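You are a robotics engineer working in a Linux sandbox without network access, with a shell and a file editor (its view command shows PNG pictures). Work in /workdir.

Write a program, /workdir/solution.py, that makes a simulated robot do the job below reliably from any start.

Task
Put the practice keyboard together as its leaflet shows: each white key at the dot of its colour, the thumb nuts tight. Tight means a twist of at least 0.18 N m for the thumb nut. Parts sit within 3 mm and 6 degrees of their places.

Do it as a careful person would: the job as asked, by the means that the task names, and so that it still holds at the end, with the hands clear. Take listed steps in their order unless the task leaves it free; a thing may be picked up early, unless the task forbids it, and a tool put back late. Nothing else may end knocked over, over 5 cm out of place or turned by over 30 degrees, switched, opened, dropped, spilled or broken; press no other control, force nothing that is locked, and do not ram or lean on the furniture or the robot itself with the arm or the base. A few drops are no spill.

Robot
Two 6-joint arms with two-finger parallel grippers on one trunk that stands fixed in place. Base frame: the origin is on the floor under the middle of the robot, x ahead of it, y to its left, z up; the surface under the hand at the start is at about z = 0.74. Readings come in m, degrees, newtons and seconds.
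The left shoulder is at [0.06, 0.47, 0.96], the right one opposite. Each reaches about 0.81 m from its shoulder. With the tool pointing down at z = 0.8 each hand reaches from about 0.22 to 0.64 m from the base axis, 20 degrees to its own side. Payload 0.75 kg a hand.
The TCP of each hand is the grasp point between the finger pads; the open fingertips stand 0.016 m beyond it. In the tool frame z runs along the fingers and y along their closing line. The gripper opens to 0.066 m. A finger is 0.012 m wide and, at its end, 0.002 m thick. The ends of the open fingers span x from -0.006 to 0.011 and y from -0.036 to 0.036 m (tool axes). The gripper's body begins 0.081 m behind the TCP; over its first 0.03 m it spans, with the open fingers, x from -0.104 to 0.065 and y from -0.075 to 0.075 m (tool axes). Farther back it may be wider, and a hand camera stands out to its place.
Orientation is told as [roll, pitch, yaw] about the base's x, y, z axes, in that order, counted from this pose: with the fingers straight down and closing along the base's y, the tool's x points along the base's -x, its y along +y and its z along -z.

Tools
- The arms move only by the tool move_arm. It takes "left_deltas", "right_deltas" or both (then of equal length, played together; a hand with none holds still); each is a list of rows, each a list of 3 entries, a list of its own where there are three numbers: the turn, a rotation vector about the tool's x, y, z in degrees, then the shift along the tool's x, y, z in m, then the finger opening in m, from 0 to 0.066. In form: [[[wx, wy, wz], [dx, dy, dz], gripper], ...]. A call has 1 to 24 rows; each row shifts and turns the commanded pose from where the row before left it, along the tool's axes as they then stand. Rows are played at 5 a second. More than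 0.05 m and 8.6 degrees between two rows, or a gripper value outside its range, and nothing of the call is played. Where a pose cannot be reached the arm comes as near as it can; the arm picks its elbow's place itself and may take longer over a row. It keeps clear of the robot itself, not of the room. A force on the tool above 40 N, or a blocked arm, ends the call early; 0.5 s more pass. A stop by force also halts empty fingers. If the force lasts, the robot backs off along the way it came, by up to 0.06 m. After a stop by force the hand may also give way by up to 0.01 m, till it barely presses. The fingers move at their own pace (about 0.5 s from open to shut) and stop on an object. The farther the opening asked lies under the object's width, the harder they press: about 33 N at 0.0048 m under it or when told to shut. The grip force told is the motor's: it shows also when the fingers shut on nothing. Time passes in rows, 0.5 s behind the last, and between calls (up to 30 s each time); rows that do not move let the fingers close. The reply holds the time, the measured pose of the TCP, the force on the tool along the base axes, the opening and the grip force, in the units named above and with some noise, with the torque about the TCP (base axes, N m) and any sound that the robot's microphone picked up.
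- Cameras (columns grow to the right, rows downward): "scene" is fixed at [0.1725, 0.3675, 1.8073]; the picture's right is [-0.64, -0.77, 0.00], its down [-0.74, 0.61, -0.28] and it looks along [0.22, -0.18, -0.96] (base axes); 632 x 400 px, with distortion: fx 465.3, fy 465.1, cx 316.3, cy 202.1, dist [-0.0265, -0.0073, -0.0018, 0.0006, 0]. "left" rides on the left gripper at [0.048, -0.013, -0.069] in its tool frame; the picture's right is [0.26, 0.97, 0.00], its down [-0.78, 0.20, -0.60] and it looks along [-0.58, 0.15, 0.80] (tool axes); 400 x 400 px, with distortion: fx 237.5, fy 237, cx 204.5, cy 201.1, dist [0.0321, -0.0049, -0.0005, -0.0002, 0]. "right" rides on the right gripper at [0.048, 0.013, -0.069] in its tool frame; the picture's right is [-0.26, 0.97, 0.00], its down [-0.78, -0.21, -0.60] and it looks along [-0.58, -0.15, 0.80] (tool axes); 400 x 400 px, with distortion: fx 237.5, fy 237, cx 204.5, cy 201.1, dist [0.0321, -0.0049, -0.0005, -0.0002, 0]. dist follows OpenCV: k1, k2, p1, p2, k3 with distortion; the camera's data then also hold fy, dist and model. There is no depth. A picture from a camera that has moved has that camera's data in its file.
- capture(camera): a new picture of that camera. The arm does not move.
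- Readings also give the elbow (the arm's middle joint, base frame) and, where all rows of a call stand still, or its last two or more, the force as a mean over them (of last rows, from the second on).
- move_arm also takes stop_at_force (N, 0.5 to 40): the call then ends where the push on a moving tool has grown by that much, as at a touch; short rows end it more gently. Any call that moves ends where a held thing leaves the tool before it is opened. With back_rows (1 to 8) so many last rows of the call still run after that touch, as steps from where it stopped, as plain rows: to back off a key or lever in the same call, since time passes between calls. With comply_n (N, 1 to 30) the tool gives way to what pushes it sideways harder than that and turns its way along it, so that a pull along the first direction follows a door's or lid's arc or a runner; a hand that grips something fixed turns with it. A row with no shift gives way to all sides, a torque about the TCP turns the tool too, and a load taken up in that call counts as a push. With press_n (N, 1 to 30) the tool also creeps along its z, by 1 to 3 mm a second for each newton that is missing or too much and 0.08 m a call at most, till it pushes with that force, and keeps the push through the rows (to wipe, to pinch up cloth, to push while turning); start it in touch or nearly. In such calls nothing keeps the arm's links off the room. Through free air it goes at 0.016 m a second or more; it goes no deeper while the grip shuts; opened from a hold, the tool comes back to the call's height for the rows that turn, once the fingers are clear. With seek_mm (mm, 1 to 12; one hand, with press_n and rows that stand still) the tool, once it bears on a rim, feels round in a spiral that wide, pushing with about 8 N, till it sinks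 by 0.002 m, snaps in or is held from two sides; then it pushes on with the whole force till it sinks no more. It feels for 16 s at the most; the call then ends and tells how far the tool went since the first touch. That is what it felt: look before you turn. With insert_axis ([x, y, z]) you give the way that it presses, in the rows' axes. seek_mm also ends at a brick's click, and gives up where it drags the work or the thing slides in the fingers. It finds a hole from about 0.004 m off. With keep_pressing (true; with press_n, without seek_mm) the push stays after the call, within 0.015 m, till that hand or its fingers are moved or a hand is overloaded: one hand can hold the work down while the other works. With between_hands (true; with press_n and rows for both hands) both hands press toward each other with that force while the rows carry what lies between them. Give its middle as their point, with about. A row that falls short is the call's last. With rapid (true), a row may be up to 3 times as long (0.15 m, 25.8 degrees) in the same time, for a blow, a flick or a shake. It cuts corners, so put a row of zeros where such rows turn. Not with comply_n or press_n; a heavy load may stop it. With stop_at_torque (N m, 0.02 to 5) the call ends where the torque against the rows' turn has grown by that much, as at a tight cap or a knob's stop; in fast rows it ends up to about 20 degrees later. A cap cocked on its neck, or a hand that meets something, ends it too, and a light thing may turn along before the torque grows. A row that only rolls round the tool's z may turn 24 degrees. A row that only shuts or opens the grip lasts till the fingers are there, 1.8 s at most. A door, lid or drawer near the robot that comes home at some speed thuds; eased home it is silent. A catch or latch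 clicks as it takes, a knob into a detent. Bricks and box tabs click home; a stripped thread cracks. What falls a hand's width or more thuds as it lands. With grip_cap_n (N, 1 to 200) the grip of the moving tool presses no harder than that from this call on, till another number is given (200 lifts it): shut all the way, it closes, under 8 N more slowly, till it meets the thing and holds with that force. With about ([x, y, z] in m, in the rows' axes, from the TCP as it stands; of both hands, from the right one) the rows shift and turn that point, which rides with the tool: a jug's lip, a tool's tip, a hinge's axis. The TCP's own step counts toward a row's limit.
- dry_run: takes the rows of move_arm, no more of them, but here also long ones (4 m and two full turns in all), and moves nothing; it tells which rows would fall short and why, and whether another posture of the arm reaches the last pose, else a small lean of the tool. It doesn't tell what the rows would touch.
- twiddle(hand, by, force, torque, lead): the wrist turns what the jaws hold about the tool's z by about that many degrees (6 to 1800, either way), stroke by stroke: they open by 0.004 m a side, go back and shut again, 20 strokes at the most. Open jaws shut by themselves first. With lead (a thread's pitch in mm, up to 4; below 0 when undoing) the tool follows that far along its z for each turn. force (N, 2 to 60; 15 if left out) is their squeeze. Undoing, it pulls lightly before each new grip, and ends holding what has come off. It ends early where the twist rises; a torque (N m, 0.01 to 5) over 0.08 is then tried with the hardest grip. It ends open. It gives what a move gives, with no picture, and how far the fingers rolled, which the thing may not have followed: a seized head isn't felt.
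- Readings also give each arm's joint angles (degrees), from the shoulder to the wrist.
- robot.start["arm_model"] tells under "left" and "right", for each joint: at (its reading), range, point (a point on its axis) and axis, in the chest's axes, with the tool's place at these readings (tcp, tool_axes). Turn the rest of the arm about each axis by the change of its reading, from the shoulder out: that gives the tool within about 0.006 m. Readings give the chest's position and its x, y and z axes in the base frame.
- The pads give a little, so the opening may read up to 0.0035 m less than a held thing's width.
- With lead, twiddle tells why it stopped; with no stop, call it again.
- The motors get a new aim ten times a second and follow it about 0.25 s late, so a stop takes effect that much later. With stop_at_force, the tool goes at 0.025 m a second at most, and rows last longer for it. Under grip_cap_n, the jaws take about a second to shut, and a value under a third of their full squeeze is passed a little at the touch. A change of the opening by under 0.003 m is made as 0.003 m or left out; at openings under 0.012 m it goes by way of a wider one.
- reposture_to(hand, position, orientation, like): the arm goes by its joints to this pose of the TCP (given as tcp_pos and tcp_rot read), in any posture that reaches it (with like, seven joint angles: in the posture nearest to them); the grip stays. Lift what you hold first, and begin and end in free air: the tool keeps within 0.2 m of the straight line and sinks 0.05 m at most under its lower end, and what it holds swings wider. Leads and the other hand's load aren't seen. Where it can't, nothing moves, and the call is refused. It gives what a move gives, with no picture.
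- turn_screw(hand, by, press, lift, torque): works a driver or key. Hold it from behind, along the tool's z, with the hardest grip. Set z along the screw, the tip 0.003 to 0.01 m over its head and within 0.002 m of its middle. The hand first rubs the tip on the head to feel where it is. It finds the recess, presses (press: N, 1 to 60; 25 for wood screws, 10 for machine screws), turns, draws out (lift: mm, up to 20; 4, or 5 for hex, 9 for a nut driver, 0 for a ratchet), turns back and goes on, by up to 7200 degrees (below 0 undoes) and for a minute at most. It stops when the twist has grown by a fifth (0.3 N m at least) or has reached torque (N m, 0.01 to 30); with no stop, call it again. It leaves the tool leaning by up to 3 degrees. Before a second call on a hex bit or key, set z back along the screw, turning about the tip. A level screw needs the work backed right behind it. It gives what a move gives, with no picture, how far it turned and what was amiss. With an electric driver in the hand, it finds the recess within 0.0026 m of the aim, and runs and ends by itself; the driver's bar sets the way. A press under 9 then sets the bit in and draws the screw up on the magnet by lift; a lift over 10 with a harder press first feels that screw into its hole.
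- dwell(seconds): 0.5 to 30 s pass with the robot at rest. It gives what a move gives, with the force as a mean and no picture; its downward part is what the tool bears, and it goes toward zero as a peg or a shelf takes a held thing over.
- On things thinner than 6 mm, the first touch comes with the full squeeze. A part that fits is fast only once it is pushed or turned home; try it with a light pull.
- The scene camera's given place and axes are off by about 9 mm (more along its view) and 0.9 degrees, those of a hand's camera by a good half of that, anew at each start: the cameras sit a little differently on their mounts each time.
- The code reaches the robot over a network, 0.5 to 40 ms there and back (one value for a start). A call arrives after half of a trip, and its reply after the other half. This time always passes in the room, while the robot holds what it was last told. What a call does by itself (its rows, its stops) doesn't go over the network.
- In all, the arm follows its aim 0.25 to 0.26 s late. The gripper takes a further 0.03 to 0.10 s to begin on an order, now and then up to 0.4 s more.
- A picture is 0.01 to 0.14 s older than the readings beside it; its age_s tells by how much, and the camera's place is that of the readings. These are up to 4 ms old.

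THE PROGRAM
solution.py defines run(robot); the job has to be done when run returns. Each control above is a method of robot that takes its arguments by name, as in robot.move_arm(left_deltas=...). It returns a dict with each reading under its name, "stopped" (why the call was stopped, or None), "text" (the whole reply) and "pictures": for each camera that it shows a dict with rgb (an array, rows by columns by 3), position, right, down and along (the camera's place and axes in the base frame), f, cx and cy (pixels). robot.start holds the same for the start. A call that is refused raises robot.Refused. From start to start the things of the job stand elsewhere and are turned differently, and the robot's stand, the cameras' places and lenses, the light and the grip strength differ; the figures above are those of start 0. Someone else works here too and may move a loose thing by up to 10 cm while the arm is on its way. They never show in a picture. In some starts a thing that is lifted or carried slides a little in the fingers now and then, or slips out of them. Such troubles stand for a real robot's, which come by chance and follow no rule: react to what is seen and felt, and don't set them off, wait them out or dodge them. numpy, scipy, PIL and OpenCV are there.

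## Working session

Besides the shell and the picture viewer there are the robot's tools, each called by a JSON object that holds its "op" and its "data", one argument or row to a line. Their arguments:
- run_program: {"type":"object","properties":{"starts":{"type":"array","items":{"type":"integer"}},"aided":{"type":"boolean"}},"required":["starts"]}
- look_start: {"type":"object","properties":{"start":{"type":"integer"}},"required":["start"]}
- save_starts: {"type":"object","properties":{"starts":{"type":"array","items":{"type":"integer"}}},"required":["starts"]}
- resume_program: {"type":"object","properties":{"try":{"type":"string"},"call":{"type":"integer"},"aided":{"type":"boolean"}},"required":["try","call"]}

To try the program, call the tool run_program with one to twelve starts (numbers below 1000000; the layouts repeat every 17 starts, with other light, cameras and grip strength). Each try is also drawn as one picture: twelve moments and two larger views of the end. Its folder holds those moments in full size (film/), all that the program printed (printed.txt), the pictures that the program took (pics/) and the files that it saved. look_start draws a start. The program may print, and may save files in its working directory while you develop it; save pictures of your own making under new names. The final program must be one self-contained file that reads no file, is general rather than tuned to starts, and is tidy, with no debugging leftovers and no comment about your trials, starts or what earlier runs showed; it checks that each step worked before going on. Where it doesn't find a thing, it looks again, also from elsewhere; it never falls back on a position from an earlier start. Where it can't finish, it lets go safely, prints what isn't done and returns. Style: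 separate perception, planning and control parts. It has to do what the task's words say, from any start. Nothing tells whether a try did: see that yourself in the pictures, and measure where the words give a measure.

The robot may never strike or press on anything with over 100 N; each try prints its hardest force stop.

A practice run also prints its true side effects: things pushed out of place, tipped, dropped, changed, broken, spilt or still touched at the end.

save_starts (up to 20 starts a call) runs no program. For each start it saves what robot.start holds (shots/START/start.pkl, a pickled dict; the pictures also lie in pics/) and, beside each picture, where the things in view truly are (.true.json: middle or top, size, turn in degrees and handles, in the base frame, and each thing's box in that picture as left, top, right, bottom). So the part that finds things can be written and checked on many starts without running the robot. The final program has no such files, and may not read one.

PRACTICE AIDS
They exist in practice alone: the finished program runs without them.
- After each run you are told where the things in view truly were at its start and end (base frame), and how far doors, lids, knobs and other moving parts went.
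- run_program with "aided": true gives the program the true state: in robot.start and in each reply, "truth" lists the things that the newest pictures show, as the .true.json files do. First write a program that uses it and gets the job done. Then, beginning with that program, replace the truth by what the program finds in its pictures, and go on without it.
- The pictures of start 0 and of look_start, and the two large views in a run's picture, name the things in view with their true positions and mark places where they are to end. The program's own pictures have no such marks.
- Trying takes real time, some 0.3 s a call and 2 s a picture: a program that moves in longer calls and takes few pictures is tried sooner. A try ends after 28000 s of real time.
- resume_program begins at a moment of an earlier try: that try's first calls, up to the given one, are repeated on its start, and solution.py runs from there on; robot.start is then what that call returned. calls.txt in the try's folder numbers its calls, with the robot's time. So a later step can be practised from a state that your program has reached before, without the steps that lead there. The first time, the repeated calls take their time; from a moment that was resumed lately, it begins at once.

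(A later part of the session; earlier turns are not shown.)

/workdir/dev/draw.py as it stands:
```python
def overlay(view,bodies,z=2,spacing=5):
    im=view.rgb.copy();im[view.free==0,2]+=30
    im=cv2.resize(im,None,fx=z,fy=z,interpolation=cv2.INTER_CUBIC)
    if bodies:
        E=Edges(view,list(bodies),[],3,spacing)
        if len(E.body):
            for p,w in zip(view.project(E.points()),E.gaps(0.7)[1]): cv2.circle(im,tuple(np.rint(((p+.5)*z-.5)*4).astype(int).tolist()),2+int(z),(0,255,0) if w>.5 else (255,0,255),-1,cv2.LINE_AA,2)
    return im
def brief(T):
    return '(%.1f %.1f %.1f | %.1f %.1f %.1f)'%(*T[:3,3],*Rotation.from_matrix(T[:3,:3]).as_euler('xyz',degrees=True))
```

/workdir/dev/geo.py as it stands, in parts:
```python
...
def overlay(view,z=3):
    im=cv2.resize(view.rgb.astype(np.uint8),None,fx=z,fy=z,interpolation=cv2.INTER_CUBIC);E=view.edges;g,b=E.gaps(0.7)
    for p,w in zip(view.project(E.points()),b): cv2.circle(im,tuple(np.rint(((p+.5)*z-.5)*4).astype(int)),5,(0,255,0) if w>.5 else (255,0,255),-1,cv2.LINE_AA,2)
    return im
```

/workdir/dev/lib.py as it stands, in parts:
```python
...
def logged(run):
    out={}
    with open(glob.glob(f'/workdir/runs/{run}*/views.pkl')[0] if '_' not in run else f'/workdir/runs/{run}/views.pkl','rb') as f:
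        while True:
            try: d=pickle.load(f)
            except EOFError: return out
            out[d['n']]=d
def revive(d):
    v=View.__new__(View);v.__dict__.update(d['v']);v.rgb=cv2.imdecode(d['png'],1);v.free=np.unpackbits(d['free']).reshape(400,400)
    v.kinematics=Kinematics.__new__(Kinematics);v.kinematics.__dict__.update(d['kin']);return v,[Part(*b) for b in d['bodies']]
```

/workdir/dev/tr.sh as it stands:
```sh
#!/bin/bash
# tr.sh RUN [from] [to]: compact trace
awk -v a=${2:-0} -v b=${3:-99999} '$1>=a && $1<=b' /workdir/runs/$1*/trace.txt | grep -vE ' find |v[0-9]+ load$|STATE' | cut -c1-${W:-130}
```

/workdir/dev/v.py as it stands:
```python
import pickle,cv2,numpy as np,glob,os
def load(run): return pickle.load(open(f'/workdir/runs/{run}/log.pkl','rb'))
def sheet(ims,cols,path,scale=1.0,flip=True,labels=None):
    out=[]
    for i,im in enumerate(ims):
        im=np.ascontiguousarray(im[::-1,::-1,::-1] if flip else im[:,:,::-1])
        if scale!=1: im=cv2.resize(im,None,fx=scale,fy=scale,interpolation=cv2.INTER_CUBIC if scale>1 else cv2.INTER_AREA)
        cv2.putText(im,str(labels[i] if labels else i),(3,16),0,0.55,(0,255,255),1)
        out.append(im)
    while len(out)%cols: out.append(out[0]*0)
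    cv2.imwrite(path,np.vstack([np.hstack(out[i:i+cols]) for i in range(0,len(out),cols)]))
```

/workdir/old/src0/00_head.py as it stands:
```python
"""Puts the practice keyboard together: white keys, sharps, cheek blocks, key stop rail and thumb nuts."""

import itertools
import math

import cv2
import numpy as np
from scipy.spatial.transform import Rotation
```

```bash
cd /workdir; ls runs/012_start0/*.pkl; dev/tr.sh 012 125 400 | grep -E 'holes|STEP|seated|release|!' | cut -c1-100; dev/tr.sh 012 305 400 | grep load | tail -6;  python3 - <<'EOF'
import sys;sys.path.insert(0,'dev')
from lib import *
L=logged('012');n=max(L);k=max(i for i in L if L[i]['tag'].startswith('seated'))
sheet([overlay(*revive(L[k]),1.25,6),overlay(*revive(L[n]),1.25,6),cv2.resize(revive(L[n])[0].rgb,None,fx=1.25,fy=1.25)],3,'/workdir/pics/a.png')
EOF
```

```text
runs/012_start0/state_110.pkl
runs/012_start0/state_141.pkl
runs/012_start0/state_190.pkl
runs/012_start0/state_221.pkl
runs/012_start0/state_251.pkl
runs/012_start0/state_287.pkl
runs/012_start0/views.pkl
132 200s   holes [[0.4, 0.1, -3.1], [0.4, 0.2, 2.9]] [2.4, -1.0, 3.3]
135 206s   holes [[0.4, -0.2, -14.0], [0.4, 0.1, -7.9]] [-2.7, 1.5, 3.3]
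136 208s release 0.5 [ 0.7 -0.2 -0.3]
141 215s v26 seated 0.66 (-0.4 0.2 -0.1 | 1.4 0.3 -0.5)
141 215s STEP mi left True 0.8 (73.2 0.0 22.5 | 180.0 -24.0 -0.0)
161 254s   holes [[5.3, -0.2, 10.9], [5.3, 0.3, 18.7]] [-0.2, 0.8, 2.9]
170 260s   holes [[1.4, -0.2, -1.4], [1.4, -0.0, 5.0]] [1.8, -2.1, 3.5]
172 261s   holes [[-0.2, -0.1, 3.9], [-0.2, -0.2, 9.6]] [3.2, -2.3, -6.6]
181 273s   holes [[-0.1, -0.2, -2.6], [-0.1, -0.1, 3.3]] [0.8, -2.7, 3.7]
184 279s   holes [[-0.9, -1.1, -14.2], [-0.9, -1.4, -8.1]] [-4.5, 1.3, 3.5]
185 282s release 0.5 [-0.   0.9 -1.1]
190 288s v41 seated 0.59 (0.1 -0.7 -0.0 | 2.0 0.3 -0.6)
190 288s STEP fa left True 1.3 (73.2 0.0 22.5 | 180.0 -24.0 -0.0)
204 304s   holes [[1.7, 0.5, 6.3], [1.7, 0.6, 12.3]] [1.3, -1.0, 3.4]
212 309s   holes [[-0.9, 0.2, -2.9], [-0.9, 0.4, 3.5]] [-2.5, 1.0, 2.8]
215 315s   holes [[0.4, -0.7, -13.9], [0.4, -0.9, -6.9]] [-2.6, 3.3, 3.7]
216 316s release 11.499999999999996 [ 0.6  0.7 -0.3]
221 322s v52 seated 0.73 (-0.3 -0.8 -0.1 | 0.2 0.3 -0.7)
221 322s STEP sol left True 1.2 (138.8 0.0 23.0 | 180.0 -15.0 180.0)
236 344s   holes [[1.8, 0.5, 6.2], [1.8, 0.5, 13.4]] [1.7, -1.3, 2.8]
242 347s   holes [[1.6, -0.3, -2.9], [1.6, -0.2, 2.7]] [7.2, -3.5, -2.5]
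245 353s   holes [[-0.3, -0.3, -12.9], [-0.3, -0.1, -6.8]] [-9.6, 6.1, 0.5]
246 356s release 0.5 [-0.3  0.6 -2.9]
251 362s v63 seated 0.74 (-0.1 -0.3 0.7 | 1.2 -0.4 0.2)
251 362s STEP la left True 0.9 (73.2 0.0 22.5 | 180.0 -24.0 -0.0)
269 394s   holes [[5.0, -0.3, 10.1], [5.0, 0.3, 18.0]] [-0.5, -2.0, 2.6]
278 400s   holes [[0.0, 0.3, -5.0], [0.0, 0.5, 0.9]] [0.0, -2.1, 2.9]
281 406s   holes [[1.0, -0.5, -13.0], [1.0, -0.3, -6.5]] [-2.0, 1.1, 6.9]
282 409s release 0.5 [ 1.  -0.1 -1. ]
287 415s v74 seated 0.63 (-0.3 -0.0 0.7 | 0.5 0.3 -0.3)
287 415s STEP si left True 0.9 (73.2 0.0 22.5 | 180.0 -24.0 -0.0)
301 433s   holes [[3.5, 1.4, 6.2], [3.5, 2.2, 12.9]] [1.8, -1.0, 2.2]
310 439s   holes [[1.0, -0.3, -4.3], [1.0, 0.1, 1.5]] [-4.3, 6.0, 2.2]
313 445s   holes [[0.0, -0.5, -12.4], [0.0, -0.0, -5.6]] [-2.5, 2.4, 3.7]
316 452s   holes [[0.9, -0.5, -11.7], [0.9, -0.1, -5.5]] [-2.3, 2.3, 2.8]
319 458s   holes [[1.0, -0.5, -10.7], [1.0, 0.0, -4.3]] [-1.8, 0.5, 7.0]
322 465s   holes [[1.0, -0.4, -10.0], [1.0, 0.2, -2.0]] [0.4, -1.0, 4.5]
316 452s load si 0.9 (0.1 0.0 0.2 | -0.0 -0.3 0.1) 11.299999999999999
316 452s v86 bed 0.76 248 load 0.80 224 [ 1.1  0.3 -0.7  0.1 -0.1  0.1]
319 458s load si 0.9 (0.0 -0.0 0.1 | -0.1 -0.1 0.0) 11.299999999999999
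319 458s v88 bed 0.76 253 load 0.80 224 [ 0.6  0.1  0.  -0.   0.   0.2]
322 465s load si 0.89 (-0.2 -0.0 -0.2 | -0.1 1.6 0.0) 11.299999999999999
322 465s v90 bed 0.78 253 load 0.79 215 [ 0.8 -0.  -0.  -0.  -0.   0. ]
```

View /workdir/pics/a.png

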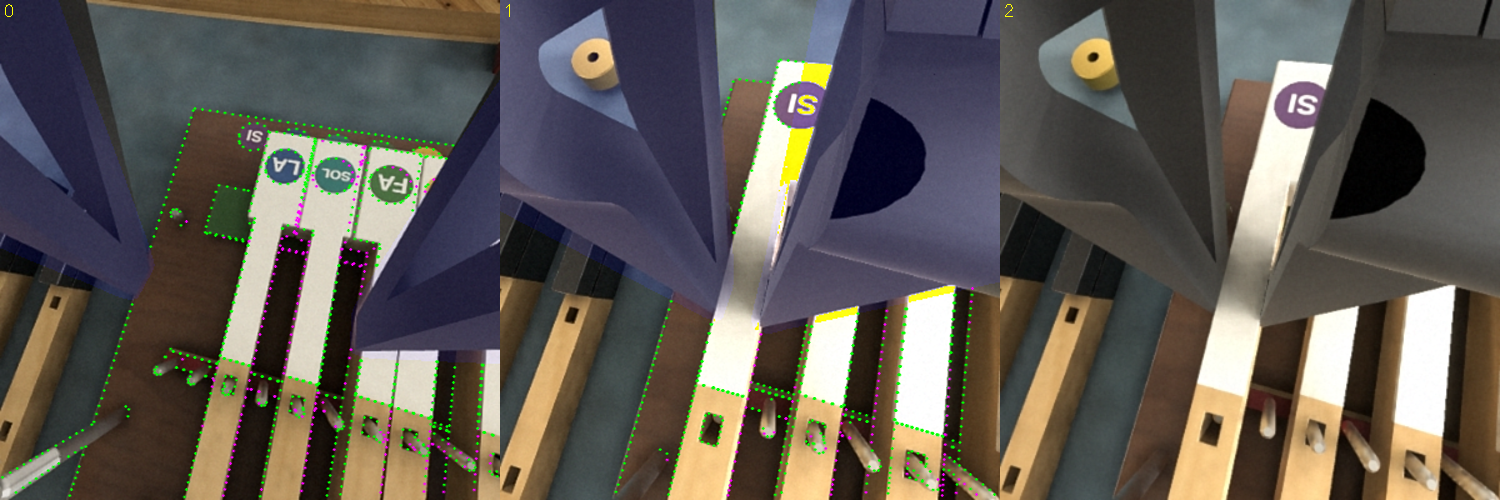

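```bash
cd /workdir && wc -l src/*.py dev/*.py && cat src/70_arm.py src/80_skills.py
```

```text
    11 src/00_head.py
    74 src/10_space.py
    31 src/15_looks.py
    91 src/20_shapes.py
    99 src/22_kit.py
    74 src/30_kinematics.py
    30 src/32_hand.py
   326 src/40_fit.py
   247 src/45_find.py
    54 src/48_bench.py
   103 src/50_plan.py
   150 src/55_grasp.py
   147 src/70_arm.py
   185 src/75_look.py
   161 src/80_skills.py
     4 dev/a3.py
    33 dev/ba0.py
    35 dev/ba1.py
    50 dev/ba2.py
    19 dev/c1.py
    17 dev/d1.py
    11 dev/d2.py
    13 dev/d3.py
     6 dev/d4.py
    10 dev/draw.py
    19 dev/f1.py
    13 dev/f2.py
    14 dev/f3.py
    46 dev/geo.py
    29 dev/h.py
    10 dev/k1.py
    28 dev/k2.py
    27 dev/kin0.py
    42 dev/lib.py
    12 dev/o1.py
    35 dev/p1.py
    21 dev/s1.py
     4 dev/show.py
     7 dev/t1.py
     7 dev/t2.py
    11 dev/v.py
    29 dev/x1.py
    51 dev/x2.py
    20 dev/x3.py
    21 dev/x4.py
    11 dev/x5.py
    21 dev/x6.py
    17 dev/x7.py
    12 dev/x8.py
    31 dev/xlib.py
  2519 total
# ======================================================================
# Control: moving a soft, sticky arm precisely
# ======================================================================

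# How far each joint's friction lets it lag behind its command.
PLAY = np.array([0.1, 1.05, 0.3, 0.1, 0.15, 0.15]) * DEG


class Arm:
    """Moves one arm by its joints, leading each by as much as its friction holds it back."""

    def __init__(self, robot, side):
        self.robot, self.side = robot, side
        self.kinematics = Kinematics(robot.start["arm_model"][side], robot.start["chest position"])
        self.offset = np.array([0, -0.3, 0, 0, 0, 0]) * DEG
        self.correction = np.eye(4)
        self.opening = WIDE_OPEN
        self._read(robot.start)
        self.command = self.joints.copy()
        camera = View.told_pose(robot.start["pictures"][side])
        self.kinematics.told_mount = inverse(self.kinematics.forward(self.joints)) @ camera
        cast = View(robot.start["pictures"][side], self.kinematics, self.joints, None).finger_colour()
        self.gain = np.float32((1, 1, 0.96) / cast)
        self.held, self.hold = None, None

    def _read(self, reply):
        self.reply = reply
        rotation = Rotation.from_euler("xyz", reply[self.side + "_tcp_rot"], degrees=True).as_matrix()
        told = pose(rotation, 1000 * np.array(reply[self.side + "_tcp_pos"])) @ FINGERS_DOWN
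        coarse = np.delete(reply[self.side + "_joint angles"], 2) * self.kinematics.signs * DEG
        fine = self.kinematics.backward(told)
        self.joints = fine if fine is not None and np.abs(fine - coarse).max() < DEG else coarse
        self.width = 1000 * reply[self.side + "_grip_width"]

    @property
    def tool(self):
        return self.correction @ self.kinematics.tool(self.joints)

    @property
    def holding(self):
        return self.held is not None and self.width > 6

    def solve(self, tool):
        return self.kinematics.joints(inverse(self.correction) @ tool)

    def _rows(self, start, end):
        twist = to_twist(inverse(self.kinematics.forward(start)) @ self.kinematics.forward(end))
        if np.linalg.norm(twist[:3]) > 49 or np.linalg.norm(twist[3:]) > 8.5 * DEG:
            return self._rows(start, (start + end) / 2) + self._rows((start + end) / 2, end)
        return [[(twist[3:] / DEG).tolist(), (twist[:3] / 1000).tolist(), self.opening / 1000]]

    def _send(self, commands, **options):
        rows = [row for pair in zip([self.command, *commands], commands) for row in self._rows(*pair)]
        self.command = commands[-1].copy()
        for first in range(0, len(rows), 24):
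            self._read(self.robot.move_arm(**{self.side + "_deltas": rows[first:first + 24]}, **options))
            if self.reply["stopped"] or "out of reach" in self.reply["text"]:
                self.command, self.offset = self.joints.copy(), np.zeros(6)
                return False
        return True

    def follow(self, path, touching=False, **options):
        """Goes through joint readings, one a row, and learns from where it ends. Returns whether nothing stopped it.

        A hand that is touching something may be held up by it, so then its height teaches nothing.
        """
        leads = self.offset + PLAY * np.clip(np.diff([self.joints, *path], axis=0) / (0.05 * DEG), -1, 1)
        if not self._send([self.joints + leads[0]] * (len(path) > 1) + list(path + leads), **options):
            return False
        aim, now = self.kinematics.forward(path[-1]), self.kinematics.forward(self.joints)
        due = self.kinematics.backward(shift(z=now[2, 3] - aim[2, 3]) @ aim) if touching else path[-1]
        if due is not None:
            self.offset += 0.5 * np.clip(wrap(due - self.joints), -0.6 * DEG, 0.6 * DEG)
        return True

    def steer(self, tools, touching=False, **options):
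        """Goes through tool poses, one a row."""
        path = [self.solve(tool) for tool in tools]
        if any(joints is None for joints in path) or np.abs(np.diff([self.joints, *path], axis=0)).max() > 40 * DEG:
            return False
        return self.follow(path, touching, **options)

    def sweep(self, *stations):
        """Goes smoothly through stations in joint space."""
        path = np.concatenate([np.linspace(a, b, 12) for a, b in zip([self.joints, *stations], stations)])
        tools = [self.kinematics.forward(joints) for joints in path]
        twists = np.array([to_twist(inverse(a) @ b) for a, b in zip(tools, tools[1:])])
        rows = np.maximum(np.linalg.norm(twists[:, :3], axis=1) / 36, np.linalg.norm(twists[:, 3:], axis=1) / (7.5 * DEG))
        progress = np.r_[0, np.cumsum(rows + 1e-9)]
        pace = np.cumsum(np.r_[0.4, np.ones(int(progress[-1])), 0.5, 0.15])
        marks = pace / pace[-1] * progress[-1]
        return self.follow(list(np.column_stack([np.interp(marks, progress, column) for column in path.T])))

    def glide(self, tool, step=12.0, touching=False):
        """Goes straight to a tool pose, in rows of about `step` mm that get shorter toward the end."""
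        start = self.tool
        twist = to_twist(inverse(start) @ tool)
        count = int(max(np.linalg.norm(twist[:3]) / step, np.linalg.norm(twist[3:]) / (4 * DEG)) * 1.4) + 1
        return self.steer([blend(start, tool, 1 - (1 - k / count) ** 1.6) for k in range(1, count + 1)], touching)

    def miss(self, tool):
        """The way from the fingertips to where they would be at this tool pose."""
        return apply(tool, (0, 0, FINGER_TIP)) - apply(self.tool, (0, 0, FINGER_TIP))

    def settle(self, tool, tolerance, tries=4):
        """Goes to a tool pose in free air, again and again till it is there."""
        for _ in range(tries):
            if not self.glide(tool):
                return False
            if np.linalg.norm(self.miss(tool) * (1, 1, 0.6)) < tolerance:
                break
        return np.linalg.norm(self.miss(tool)) < 4

    def lift(self, height, step=12.0):
        """Goes straight up, and in toward the shoulder where the reach ends."""
        start = self.tool
        straight = next((up for up in np.arange(height, 0, -5) if self.solve(shift(z=up) @ start) is not None), 0)
        if straight > 0:
            self.glide(shift(z=straight) @ start, step)
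        if straight < height:
            self.sweep(raised(self.kinematics, self.joints, height - straight))

    def grip(self, opening, rows=3):
        self.opening = float(np.clip(opening, 0, WIDE_OPEN))
        self._send([self.command] * rows)

    def travel(self, joints, ceiling):
        """Goes to a far posture, over everything that is lower than the ceiling."""
        load = apply(self.hold, self.held.shape.corners) if self.held else np.zeros((0, 3))
        self.correction = np.eye(4)
        return self.sweep(*way_over(self.kinematics, self.joints, joints, load, ceiling))

    def picture(self):
        """A new view of this hand's camera."""
        view = View(self.robot.capture(camera=self.side)["pictures"][self.side], self.kinematics, self.joints, self.gain)
        view.pose = self.correction @ view.pose
        view.hide_fingers(self.width)
        return view

    def trust(self, view):
        """Takes the hand to be where the fit of its newest view says."""
        self.correction = view.pose @ inverse(self.kinematics.camera(view.joints))

    @property
    def parked(self):
        return self.kinematics.backward(shift(330, 0.9 * self.kinematics.shoulder[1], 1010) @ FINGERS_DOWN)



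# ======================================================================
# Control: taking, setting down and fitting parts
# ======================================================================

class Lowering:
    """Brings the part in one hand down over its pins, first one pin and then the other."""

    def __init__(self, lookout, arm, step, goal):
        self.lookout, self.bench, self.arm, self.part = lookout, lookout.bench, arm, arm.held
        self.seat = inverse(self.bench.bed.pose) @ goal
        self.seat[2, 3] = step.seat[2, 3]
        camera = apply(self.seat @ inverse(arm.hold), arm.kinematics.mount[:3, 3])
        self.pins = np.array(sorted(step.pins, key=lambda pin: (-pin[2], np.linalg.norm(pin - camera))))
        self.span = self.pins[-1] - self.pins[0]
        # Where both pins are equally high, the part is tilted so that it meets the second one later.
        self.tilt = np.cross(self.span, UP) * max(0.0, 6 + self.span[2]) / max(self.span @ self.span, 1)

    def over(self, height, aside=(0, 0), swing=0.0, tilted=1.0):
        """The tool pose that holds the first hole at a height over its pin, shifted aside or swung about the pin."""
        pivot = shift(*self.pins[0, :2], self.seat[2, 3])
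        turn = pivot @ turn_z(swing) @ from_twist(np.r_[0, 0, 0, tilted * self.tilt]) @ inverse(pivot)
        return self.bench.bed.pose @ shift(*aside, height - self.seat[2, 3]) @ turn @ self.seat @ inverse(self.arm.hold)

    def heights(self):
        """Looks, and returns the heights of the part's underside at its holes."""
        self.lookout.sight_bed(self.arm)
        holes = self.pins * (1, 1, 0) + UP * self.seat[2, 3]
        found = apply(inverse(self.bench.bed.pose) @ self.part.pose @ inverse(self.seat), holes)
        trace("  holes", (found - self.pins).round(1).tolist(), self.arm.reply[self.arm.side + "_ft_force"])
        return found[:, 2]

    def approach(self):
        arm, top = self.arm, self.pins[0, 2]
        self.lookout.send(arm, above(arm.kinematics, self.over(top), 38))
        self.lookout.sight_bed(arm, first=True)

    def meet_first_pin(self):
        arm, top = self.arm, self.pins[0, 2]
        for radius in (0.0, 1.1, 1.9, 1.1, 2.7):
            arm.glide(self.over(top + 5))
            self.heights()
            if not arm.settle(self.over(top + 2.5), 0.8):
                break
            for height in (1.0, -0.5, -2.0):
                arm.steer([self.over(top + height + 1.5 * (1 - share), radius * sway) for share, sway in circling(10 if radius else 1)], True)
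                trace("    step", arm.miss(self.over(top + height)).round(1), arm.reply[arm.side + "_ft_force"])
            arm.glide(self.over(top - 4.5), touching=True)
            if self.heights()[0] < top - 2.2:
                return
        raise Trouble(f"the {self.part.name} does not find its pin")

    def meet_second_pin(self, lowest):
        arm, (first, second) = self.arm, self.pins[:, 2]
        start, end = min(first - 4, second + 3), max(lowest, second - 9)
        clear_of_neighbour = 0.6 * DEG * (self.part.kind == "key")
        for radius in (0.7, 1.4, 2.2, 3.0) + (4.0,) * (self.part.kind == "rail"):
            arm.glide(self.over(start), 5)
            reach = radius / np.linalg.norm(self.span[:2]) + 0.15 * DEG
            arm.steer([self.over(start + (end - start) * share, (0, 0), clear_of_neighbour * share + reach * sway[1], 1 - share)
                       for share, sway in wiggle(22)], True)
            if self.heights().max() < end + 3.2:
                return
        raise Trouble(f"the {self.part.name} does not go down")

    def lowest(self):
        """The lowest height to which the hand can take the part and still open."""
        heights = self.seat[2, 3] + np.arange(0.5, 17)
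        rooms = [hand_room(self.over(height, tilted=0), self.arm.width + 5, self.bench.apart_from(self.part), 0) for height in heights]
        return max([heights[0]] + [height + 1 for height, clear in zip(heights, rooms) if clear < 0.7])


class Fitter:
    """The hands' skills."""

    def __init__(self, lookout):
        self.lookout, self.bench = lookout, lookout.bench

    def widest_opening(self, tool, width, part):
        """The opening that leaves the fingers most room between a part and its neighbours."""
        others = self.bench.apart_from(part)
        return width + 2 * max((3, 4, 5, 7, 9), key=lambda gap: min(gap, hand_room(tool, width + 2 * gap, others, 0)))

    def take(self, move):
        """Picks a loose part up."""
        arm, part, grasp = move.arm, move.part, move.grasp
        part.pose = min((part.pose @ turn for turn in symmetries(part.name)), key=lambda like: np.abs(like - move.start).sum())
        grip = inverse(part.pose) @ move.start @ grasp.tool
        arm.opening = WIDE_OPEN
        self.lookout.send(arm, above(arm.kinematics, part.pose @ grip, 50))
        if not self.lookout.sight_part(arm, part):
            raise Trouble(f"the {part.name} is not where it was")
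        tool = part.pose @ grip
        arm.opening = self.widest_opening(tool, grasp.width, part)
        if not (arm.settle(shift(z=22) @ tool, 1.5) and arm.glide(shift(z=3) @ tool, 7) and arm.settle(tool, 1.2, 3)):
            raise Trouble(f"the fingers do not get down to the {part.name}")
        arm.grip(0)
        trace("gripped", arm.width, arm.miss(tool).round(1), arm.reply[arm.side + "_gripper_force"])
        missed = from_twist(to_twist(inverse(arm.tool) @ tool) * (1, 0, 1, 0, 1, 0))
        if not -4.5 < arm.width - grasp.width < 6:
            raise Trouble(f"the fingers did not close on the {part.name}")
        arm.held, arm.hold = part, missed @ inverse(grasp.tool)
        arm.lift(45)
        self.lookout.sight_load(arm, [missed @ blend(inverse(grasp.tool), inverse(grip), share) for share in (1, 0.5)])

    def let_go(self, arm):
        """Opens the fingers just enough, and takes the hand up."""
        part, arm.held = arm.held, None
        part.pose = arm.tool @ arm.hold
        arm.grip(self.widest_opening(arm.tool, arm.width, part))
        arm.glide(shift(z=22) @ arm.tool, 6)
        arm.lift(25)
        arm.grip(WIDE_OPEN)

    def put_down(self, move):
        """Lays the held part on the mat."""
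        arm, part, level = move.arm, move.part, self.bench.level
        self.lookout.send(arm, above(arm.kinematics, move.goal @ move.grasp.tool, 45))
        self.lookout.sight_load(arm)
        for tool in (move.goal @ inverse(arm.hold), move.goal @ move.grasp.tool):
            points = np.vstack([apply(arm.hold, part.shape.corners), hand_points(round(arm.width))[0]])
            tool = shift(z=level - apply(tool, points)[:, 2].min()) @ tool
            if arm.solve(tool) is not None and hand_room(tool, arm.width, self.bench.apart_from(part), 0) > -3:
                break
        if not (arm.glide(shift(z=6) @ tool) and arm.glide(tool, 3, touching=True)):
            raise Trouble(f"the {part.name} does not get down to the mat")
        self.let_go(arm)
        flat = part.shape.middle * (1, 1, 0)
        part.pose = shift(*part.middle[:2], level) @ turn_z(heading(part.pose)) @ shift(*-flat)

    def press(self, arm, part, seat, tool):
        """Pushes a part home with the shut fingers, at the place where they held it."""
        home = self.bench.bed.pose @ seat
        tip = apply(inverse(home) @ tool, (PAD_MIDDLE, 0, FINGER[0, 0]))
        top = 60 - min(part.shape.cast(np.array([tip[0], 0, 60]), -UP[None])[0][0], 60)
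        tool = shift(z=top - tip[2]) @ tool
        arm.grip(0)
        arm.glide(shift(z=16) @ tool)
        arm.steer([shift(*0.8 * sway, 14 - 18 * share) @ tool for share, sway in wiggle(20)], True)
        arm.lift(38)
        arm.grip(WIDE_OPEN)

    def seat(self, move, step):
        """Lowers the held part on to its pins, lets it go and sees that it is home."""
        arm, part = move.arm, move.part
        lowering = Lowering(self.lookout, arm, step, move.goal)
        lowering.approach()
        lowering.meet_first_pin()
        lowering.meet_second_pin(lowering.lowest())
        tool = lowering.over(lowering.lowest(), tilted=0)
        arm.glide(tool, 3, touching=True)
        trace("release", lowering.lowest() - step.seat[2, 3], arm.miss(tool).round(1))
        self.let_go(arm)
        for presses_left in (2, 1, 0):
            off = self.lookout.sight_seated(arm, part, lowering.seat)
            if off < 2.2:
                return
            if off > 20 or not presses_left:
                raise Trouble(f"the {part.name} is not in its seat")
            self.press(arm, part, lowering.seat, tool)
```

```bash
cd /workdir && cat src/00_head.py src/10_space.py src/22_kit.py src/75_look.py
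```

```text
"""Puts the practice keyboard together: white keys, sharps, cheek blocks, key stop rail and thumb nuts."""

import collections
import functools
import itertools
import math

import cv2
import numpy as np
from scipy.spatial.transform import Rotation

# ======================================================================
# Rigid motions (4 x 4 matrices; millimetres and radians)
# ======================================================================

DEG = np.pi / 180
UP = np.array([0.0, 0.0, 1.0])


def pose(rotation=None, position=(0, 0, 0)):
    matrix = np.eye(4)
    if rotation is not None:
        matrix[:3, :3] = rotation
    matrix[:3, 3] = position
    return matrix


def shift(x=0.0, y=0.0, z=0.0):
    return pose(position=(x, y, z))


def turn_x(angle):
    c, s = math.cos(angle), math.sin(angle)
    return np.array([[1, 0, 0, 0], [0, c, -s, 0], [0, s, c, 0], [0, 0, 0, 1.0]])


def turn_y(angle):
    c, s = math.cos(angle), math.sin(angle)
    return np.array([[c, 0, s, 0], [0, 1, 0, 0], [-s, 0, c, 0], [0, 0, 0, 1.0]])


def turn_z(angle):
    c, s = math.cos(angle), math.sin(angle)
    return np.array([[c, -s, 0, 0], [s, c, 0, 0], [0, 0, 1, 0], [0, 0, 0, 1.0]])


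def inverse(frame):
    return pose(frame[:3, :3].T, -frame[:3, :3].T @ frame[:3, 3])


def rigid(frame):
    """The same frame with its rounding errors taken out."""
    rotation = frame[:3, :3]
    return pose(1.5 * rotation - 0.5 * rotation @ rotation.T @ rotation, frame[:3, 3])


def apply(frame, points):
    return np.asarray(points) @ frame[:3, :3].T + frame[:3, 3]


def from_twist(twist):
    """The motion given by three shifts and a rotation vector."""
    return pose(cv2.Rodrigues(np.asarray(twist[3:], float))[0], twist[:3])


def to_twist(frame):
    return np.r_[frame[:3, 3], Rotation.from_matrix(frame[:3, :3]).as_rotvec()]


def blend(start, end, share):
    return start @ from_twist(share * to_twist(inverse(start) @ end))


def heading(frame):
    return math.atan2(frame[1, 0], frame[0, 0])


def wrap(angle):
    return (angle + np.pi) % (2 * np.pi) - np.pi


def unit(vectors):
    return vectors / (np.linalg.norm(vectors, axis=-1, keepdims=True) + 1e-12)



# The bed's frame: x away from the player, y to the left, the origin in the middle of its underside.
# A part's frame: x along it, from its front end on, and z up from its underside.
NOTES = ("do", "re", "mi", "fa", "sol", "la", "si")
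PIN_Y = [(5.5 - k) * 13.71 for k in range(12)]
NOTE_Y = dict(zip(NOTES, (PIN_Y[k] for k in (0, 2, 4, 5, 7, 9, 11))))
SHARP_Y = [PIN_Y[k] for k in (1, 3, 6, 8, 10)]
DOT_Y = {note: (3 - k) * 23.5 for k, note in enumerate(NOTES)}
BED_TOP, KEY_SEAT, KEY_HEIGHT, CHEEK_HEIGHT, RAIL_HEIGHT, NUT_HEIGHT = 16.5, 25.8, 18.0, 36.0, 16.0, 14.5
BALANCE_X, BALANCE_TOP, GUIDE_X, GUIDE_TOP = 19.4, 53.6, 82.5, 47.5
STUD_X, STUD_Y, STUD_TOP, DOWEL_X, DOWEL_TOP = 50.6, 98.0, 85.0, -50.2, 30.5
PRINT = 0.03


def bed_shape():
    width = around(0, 165.4)
    solids = [box("walnut", around(0, 243.4), around(0, 222.6), (0, BED_TOP)),
              box("felt", (-74, -46), width, (BED_TOP, 19.5)),
              box("maple", around(BALANCE_X, 6.5), width, (BED_TOP, KEY_SEAT - 0.3)),
              box("crimson", around(BALANCE_X, 6.5), width, (KEY_SEAT - 0.3, KEY_SEAT)),
              box("maple", (94.6, 110.9), width, (BED_TOP, 26.2)),
              box("felt", (94.6, 110.9), width, (26.2, 26.5))]
    solids += [rod(note, -109.2, y, 9, (BED_TOP - 2, BED_TOP + PRINT)) for note, y in DOT_Y.items()]
    for y in PIN_Y:
        solids += pin("steel", BALANCE_X, y, 1.5, (KEY_SEAT, BALANCE_TOP))
        solids += pin("steel", GUIDE_X, y, 1.5, (BED_TOP, GUIDE_TOP))
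    for y in (-STUD_Y, STUD_Y):
        solids += [rod("steel", STUD_X, y, 2.7, (BED_TOP, STUD_TOP))]
        solids += pin("steel", DOWEL_X, y, 2.6, (BED_TOP, DOWEL_TOP))
    return Shape(solids)


def key_fittings(hole_x):
    through = (-PRINT, KEY_HEIGHT + PRINT)
    return [box("hole", around(hole_x, 6.4), around(0, 4.55), through),
            box("hole", around(hole_x + 63, 8.3), around(0, 4.45), through),
            rod("lead", hole_x + 77.1, 0, 4, (KEY_HEIGHT - 2, through[1])),
            rod("lead", hole_x + 89.1, 0, 4, (KEY_HEIGHT - 2, through[1]))]


def white_key_shape(note):
    head, tail, body = DOT_Y[note] - NOTE_Y[note], around(0, 13), (0, KEY_HEIGHT)
    return Shape([box("white", (0, 44.3), around(head, 21.5), body),
                  box("white", (44.3, 105.2), tail, (KEY_HEIGHT - 0.4, KEY_HEIGHT)),
                  box("maple", (44.3, 105.2), tail, (0, KEY_HEIGHT - 0.4)),
                  box("maple", (105.2, 210), tail, body),
                  rod(note, 16.9, head, 8.8, (KEY_HEIGHT - 2, KEY_HEIGHT + PRINT))] + key_fittings(114.25))


def sharp_shape():
    tail, body = around(0, 12.5), (0, KEY_HEIGHT)
    return Shape([box("black", (0, 58.5), tail, body), box("black", (3, 58.5), around(0, 10), (KEY_HEIGHT, 28.6)),
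                  box("maple", (58.5, 163.6), tail, body)] + key_fittings(67.7))


def bar_shape(material, length, width, height, holes):
    return Shape([box(material, (0, length), around(0, width), (0, height))]
                 + [rod("hole", x, 0, radius, (-PRINT, height + PRINT)) for x, radius in holes])


def nut_shape():
    return Shape([rod("brass", 0, 0, 12.2, (4.5, NUT_HEIGHT)), rod("brass", 0, 0, 7, (0, 4.5)),
                  rod("hole", 0, 0, 3, (-PRINT, NUT_HEIGHT + PRINT))])


SHAPES = {"bed": bed_shape(), **{note: white_key_shape(note) for note in NOTES}, "sharp": sharp_shape(),
          "cheek": bar_shape("walnut", 210, 24.8, CHEEK_HEIGHT, ((45, 3.7), (145.8, 3.7))),
          "rail": bar_shape("red", 222, 23.8, RAIL_HEIGHT, ((13, 3.85), (209, 3.85))), "nut": nut_shape()}


class Part:
    """One thing of the kit. Its pose is None while it isn't known where the thing is."""

    def __init__(self, name, place=None):
        self.name, self.shape, self.pose = name, SHAPES[name], place
        self.kind = "key" if name in NOTES else name

    @property
    def middle(self):
        return apply(self.pose, self.shape.middle)


# A step of the leaflet: the part, its seat in the bed's frame, and the pins (x, y, top) that it goes on to.
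Step = collections.namedtuple("Step", "name seat pins")


def key_step(name, y, hole_x):
    return Step(name, shift(BALANCE_X - hole_x, y, KEY_SEAT), ((BALANCE_X, y, BALANCE_TOP), (GUIDE_X, y, GUIDE_TOP)))


STUDS = ((STUD_X, STUD_Y, STUD_TOP), (STUD_X, -STUD_Y, STUD_TOP))
RAIL_SEAT = BED_TOP + CHEEK_HEIGHT
STEPS = ([key_step(note, y, 114.25) for note, y in NOTE_Y.items()]
         + [key_step("sharp", y, 67.7) for y in SHARP_Y]
         + [Step("cheek", shift(DOWEL_X - 45, stud[1], BED_TOP), (stud, (DOWEL_X, stud[1], DOWEL_TOP))) for stud in STUDS]
         + [Step("rail", shift(STUD_X, -111, RAIL_SEAT) @ turn_z(np.pi / 2), STUDS)]
         + [Step("nut", shift(*stud[:2], RAIL_SEAT + RAIL_HEIGHT), (stud,)) for stud in STUDS])
TABLE, MAT_THICKNESS = 740.0, 9.0


# ======================================================================
# Control: looking around
# ======================================================================

class Trouble(Exception):
    """A step didn't work out as it should."""


class Lookout:
    """Takes the hands to where they are needed, one at a time, and keeps the bench up to date from their cameras."""

    def __init__(self, arms, bench):
        self.arms, self.bench = arms, bench

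    def park(self, arm):
        if np.abs(arm.joints - arm.parked).max() > 8 * DEG:
            arm.travel(arm.parked, self.bench.level + HIGH_ENOUGH)

    def send(self, arm, joints):
        """Takes one arm to a posture, with the other out of its way."""
        for other in self.arms:
            if other is not arm:
                self.park(other)
        if joints is None or not arm.travel(joints, self.bench.level + HIGH_ENOUGH):
            raise Trouble(f"the {arm.side} arm did not get through")

    def look_at(self, arm, target, distances, used=()):
        """A view of a target from a good place; None if the arm has none."""
        directions = [unit(target - view.pose[:3, 3]) for view in used]
        joints, _ = best_vantage(arm.kinematics, arm.joints, np.array(target), self.bench.level, distances, directions)
        if joints is None:
            return None
        arm.opening = WIDE_OPEN
        self.send(arm, joints)
        return arm.picture()

    def scan(self, arm, offset=0):
        """Views of the arm's half of the table."""
        side = np.sign(arm.kinematics.shoulder[1])
        rows = [(x, side * (y - offset), self.bench.level)
                for k, y in enumerate((560, 400, 230, 60)[int(side < 0):]) for x in (320, 510)[::(-1) ** k]]
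        return [view for view in (self.look_at(arm, target, (270,)) for target in rows) if view]

    def survey(self):
        """Finds the bed, learns each arm's errors from many looks at it, and finds the parts."""
        bench, views, locked = self.bench, [], []
        for arm in self.arms:
            views += self.scan(arm)
        for arm in self.arms[::-1]:
            views += self._study_bed(arm, views, locked)
        for view in views:
            view.pose = view.pose if view in locked else view.kinematics.camera(view.joints)
            view.hide_fingers(WIDE_OPEN, 9)
        bench.outline_mat(views)
        find_parts(views, bench)
        self._refine(views)
        find_parts(views, bench)

    def _first_lock(self, views):
        """One of these views that shows the bed well, set in the bed's world."""
        for view in sorted(views, key=lambda view: -surface_odds(view)[..., SURFACES.index("walnut")].sum())[:6]:
            view.hide_fingers(WIDE_OPEN, 16)
            bed = find_bed(view, self.bench.level)
            if bed:
                self.bench.bed = self.bench.bed or bed
                view.pose = self.bench.bed.pose @ inverse(bed.pose) @ view.pose
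                return view
        return None

    def _study_bed(self, arm, earlier, locked):
        """Takes varied views of the bed and calibrates the arm on them. Adds those that show the bed to `locked`."""
        bench, side = self.bench, np.sign(arm.kinematics.shoulder[1])
        for other in [None] + self.arms:
            if not bench.bed:
                self._first_lock(self.scan(other, 85) if other else earlier)
        if not bench.bed:
            raise Trouble("the key bed is nowhere to be seen")
        target = apply(bench.bed.pose, (-25, 0, BED_TOP))
        target[1] = side * max(side * target[1] + 25, -50)
        views = []
        for joints in varied_vantages(arm.kinematics, [target], bench.level, 8)[::-1 if arm.joints[5] > 0 else 1]:
            self.send(arm, joints)
            views.append(arm.picture())
        waiting = [view for view in views + earlier if view.kinematics is arm.kinematics]
        own = [self._first_lock(waiting)]
        if own[0] is None:
            raise Trouble(f"the {arm.side} camera does not find the key bed")
        waiting.remove(own[0])
        arm.gain /= colour_excess(own, bench.bed)
        calibrate(locked + own, [bench.bed])
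        while waiting:
            view = min(waiting, key=lambda view: min(np.abs(view.joints - known.joints).sum() for known in own))
            waiting.remove(view)
            view.pose = arm.kinematics.camera(view.joints)
            view.hide_fingers(WIDE_OPEN, 16)
            if lock(view, [bench.bed], 10 if len(own) < 4 else 5, 4):
                own.append(view)
                if len(own) < 5:
                    calibrate(locked + own, [bench.bed])
        locked += own
        calibrate(locked, [bench.bed])
        arm.gain /= colour_excess(own, bench.bed)
        trace("calibrated", arm.side, len(own), arm.kinematics.errors.round(2), arm.gain.round(2))
        return views

    def _refine(self, views):
        """Calibrates once more, with the parts that lie flat on the mat as further landmarks."""
        bench = self.bench
        flat = [part for part in bench.loose if part.pose[2, 2] > 0.997 and abs(apply(part.pose, part.shape.middle * (1, 0, 0))[2] - bench.level) < 4]
        for part in flat:
            middle = part.shape.middle * (1, 1, 0)
            part.pose = shift(*part.middle[:2], bench.level) @ turn_z(heading(part.pose)) @ shift(*-middle)
        landmarks = [bench.bed] + flat
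        for reach in (6, 3):
            calibrate(views, landmarks, reach)
        for view in views:
            view.hide_fingers(WIDE_OPEN)
        trace("refined", [arm.kinematics.errors.round(2) for arm in self.arms], np.std([slack(v).moved / [1, 1, 1, DEG, DEG, DEG] for v in views], 0).round(2))

    def sight_part(self, arm, part):
        """Looks at a loose part from where the hand is. Returns whether it lies about where it was believed to."""
        view, others = arm.picture(), self.bench.apart_from(part)
        freedom = resting([part], 12, 5, lift=1.5, tilt=0.3)
        rating = rate([view], part, others, (12, 6, 3), freedom)
        trace_view(view, [part], "part %s %.2f %s" % (part.name, rating, freedom.moved[:3].round(1)))
        return rating > LIKELY

    def _fit_load(self, arm, view, holds):
        """Tries ways in which the part may sit in the fingers, and keeps the best. Returns whether any of them fits."""
        part, pad, best = arm.held, shift(PAD_MIDDLE, 0, 10), (0.0, arm.hold)
        slides = [pad @ shift(x, 0, z) @ turn_y(pitch * DEG) @ inverse(pad) @ arm.hold
                  for x, z in ((0, 0), (0, 5), (7, 0), (-7, 0)) for pitch in (0, -6, 6, -13, 13, -21, 21)]
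        for hold in [arm.hold, *holds, *slides[1:]]:
            part.pose = arm.tool @ hold
            support = fit_edges([view], [part], [in_hand(part, arm.tool, 1.5)], reaches=(12, 6, 3), spacing=4)[part]
            rating = support.share * support.count / (support.count + 4) + 0.06 * (hold is arm.hold)
            best = max(best, (rating, inverse(arm.tool) @ part.pose), key=lambda entry: entry[0])
            if rating > 0.76:
                break
        trace("load", part.name, round(best[0], 2), brief(best[1] @ inverse(arm.hold)), arm.width)
        arm.hold = best[1]
        part.pose = arm.tool @ arm.hold
        trace_view(view, [part], "load")
        return best[0] > 0.45

    def sight_load(self, arm, holds=()):
        """Measures how the part sits in the fingers."""
        if not arm.holding or not self._fit_load(arm, arm.picture(), holds):
            raise Trouble(f"the {arm.held.name} has slipped")

    def sight_bed(self, arm, first=False):
        """Measures where the hand and its load are over the bed."""
        part, bench = arm.held, self.bench
        if not arm.holding:
            raise Trouble(f"the {part.name} has slipped")
        view = arm.picture()
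        if not self._fit_load(arm, view, ()):
            raise Trouble(f"the {part.name} has slipped")
        camera, load = slack(view), in_hand(part, arm.tool, 0.5)
        camera.members.append(part)
        freedoms = [camera, load] + [resting([bench.bed] + bench.fitted, 1.0, 0.3, 1e-3, 1e-4)] * first
        support = fit_edges([view], [bench.bed, part], freedoms, bench.fitted, (12, 6, 3) if first else (5, 3), spacing=4)
        trace_view(view, [bench.bed, part] + bench.fitted, "bed %.2f %d load %.2f %d %s" % (*support[bench.bed], *support[part], (camera.moved / [1, 1, 1, DEG, DEG, DEG]).round(1)))
        if support[bench.bed].share < 0.45:
            raise Trouble("the key bed is not where it was")
        arm.trust(view)
        arm.hold = inverse(arm.tool) @ part.pose

    def sight_seated(self, arm, part, seat):
        """Measures a part that was let go over its seat. Returns how far it is off the seat; infinite if it isn't seen."""
        view, bench = arm.picture(), self.bench
        others = [other for other in bench.fitted if other is not part]
        fit_edges([view], [bench.bed], [slack(view)], others + [part], (6, 3))
        middle, rated = shift(*part.shape.middle), []
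        for lift, pitch in ((0, 0), (6, 0), (12, 0), (18, 0), (9, 5), (9, -5), (25, 0), (25, 5), (20, -12)):
            part.pose = bench.bed.pose @ shift(z=lift) @ seat @ middle @ turn_y(pitch * DEG) @ inverse(middle)
            rating = rate([view], part, [bench.bed] + others, (7, 3), resting([part], 1.0, 0.8, lift=2.5, tilt=1.0))
            rated.append((rating, part.pose))
            if rating > SURE:
                break
        rating, part.pose = max(rated, key=lambda entry: entry[0])
        off = inverse(bench.bed.pose @ seat @ middle) @ part.pose @ middle
        trace_view(view, [bench.bed] + others + [part], "seated %.2f %s" % (rating, brief(off)))
        return np.linalg.norm(off[:3, 3] * (0.6, 1, 1)) if rating > 0.45 else np.inf
```

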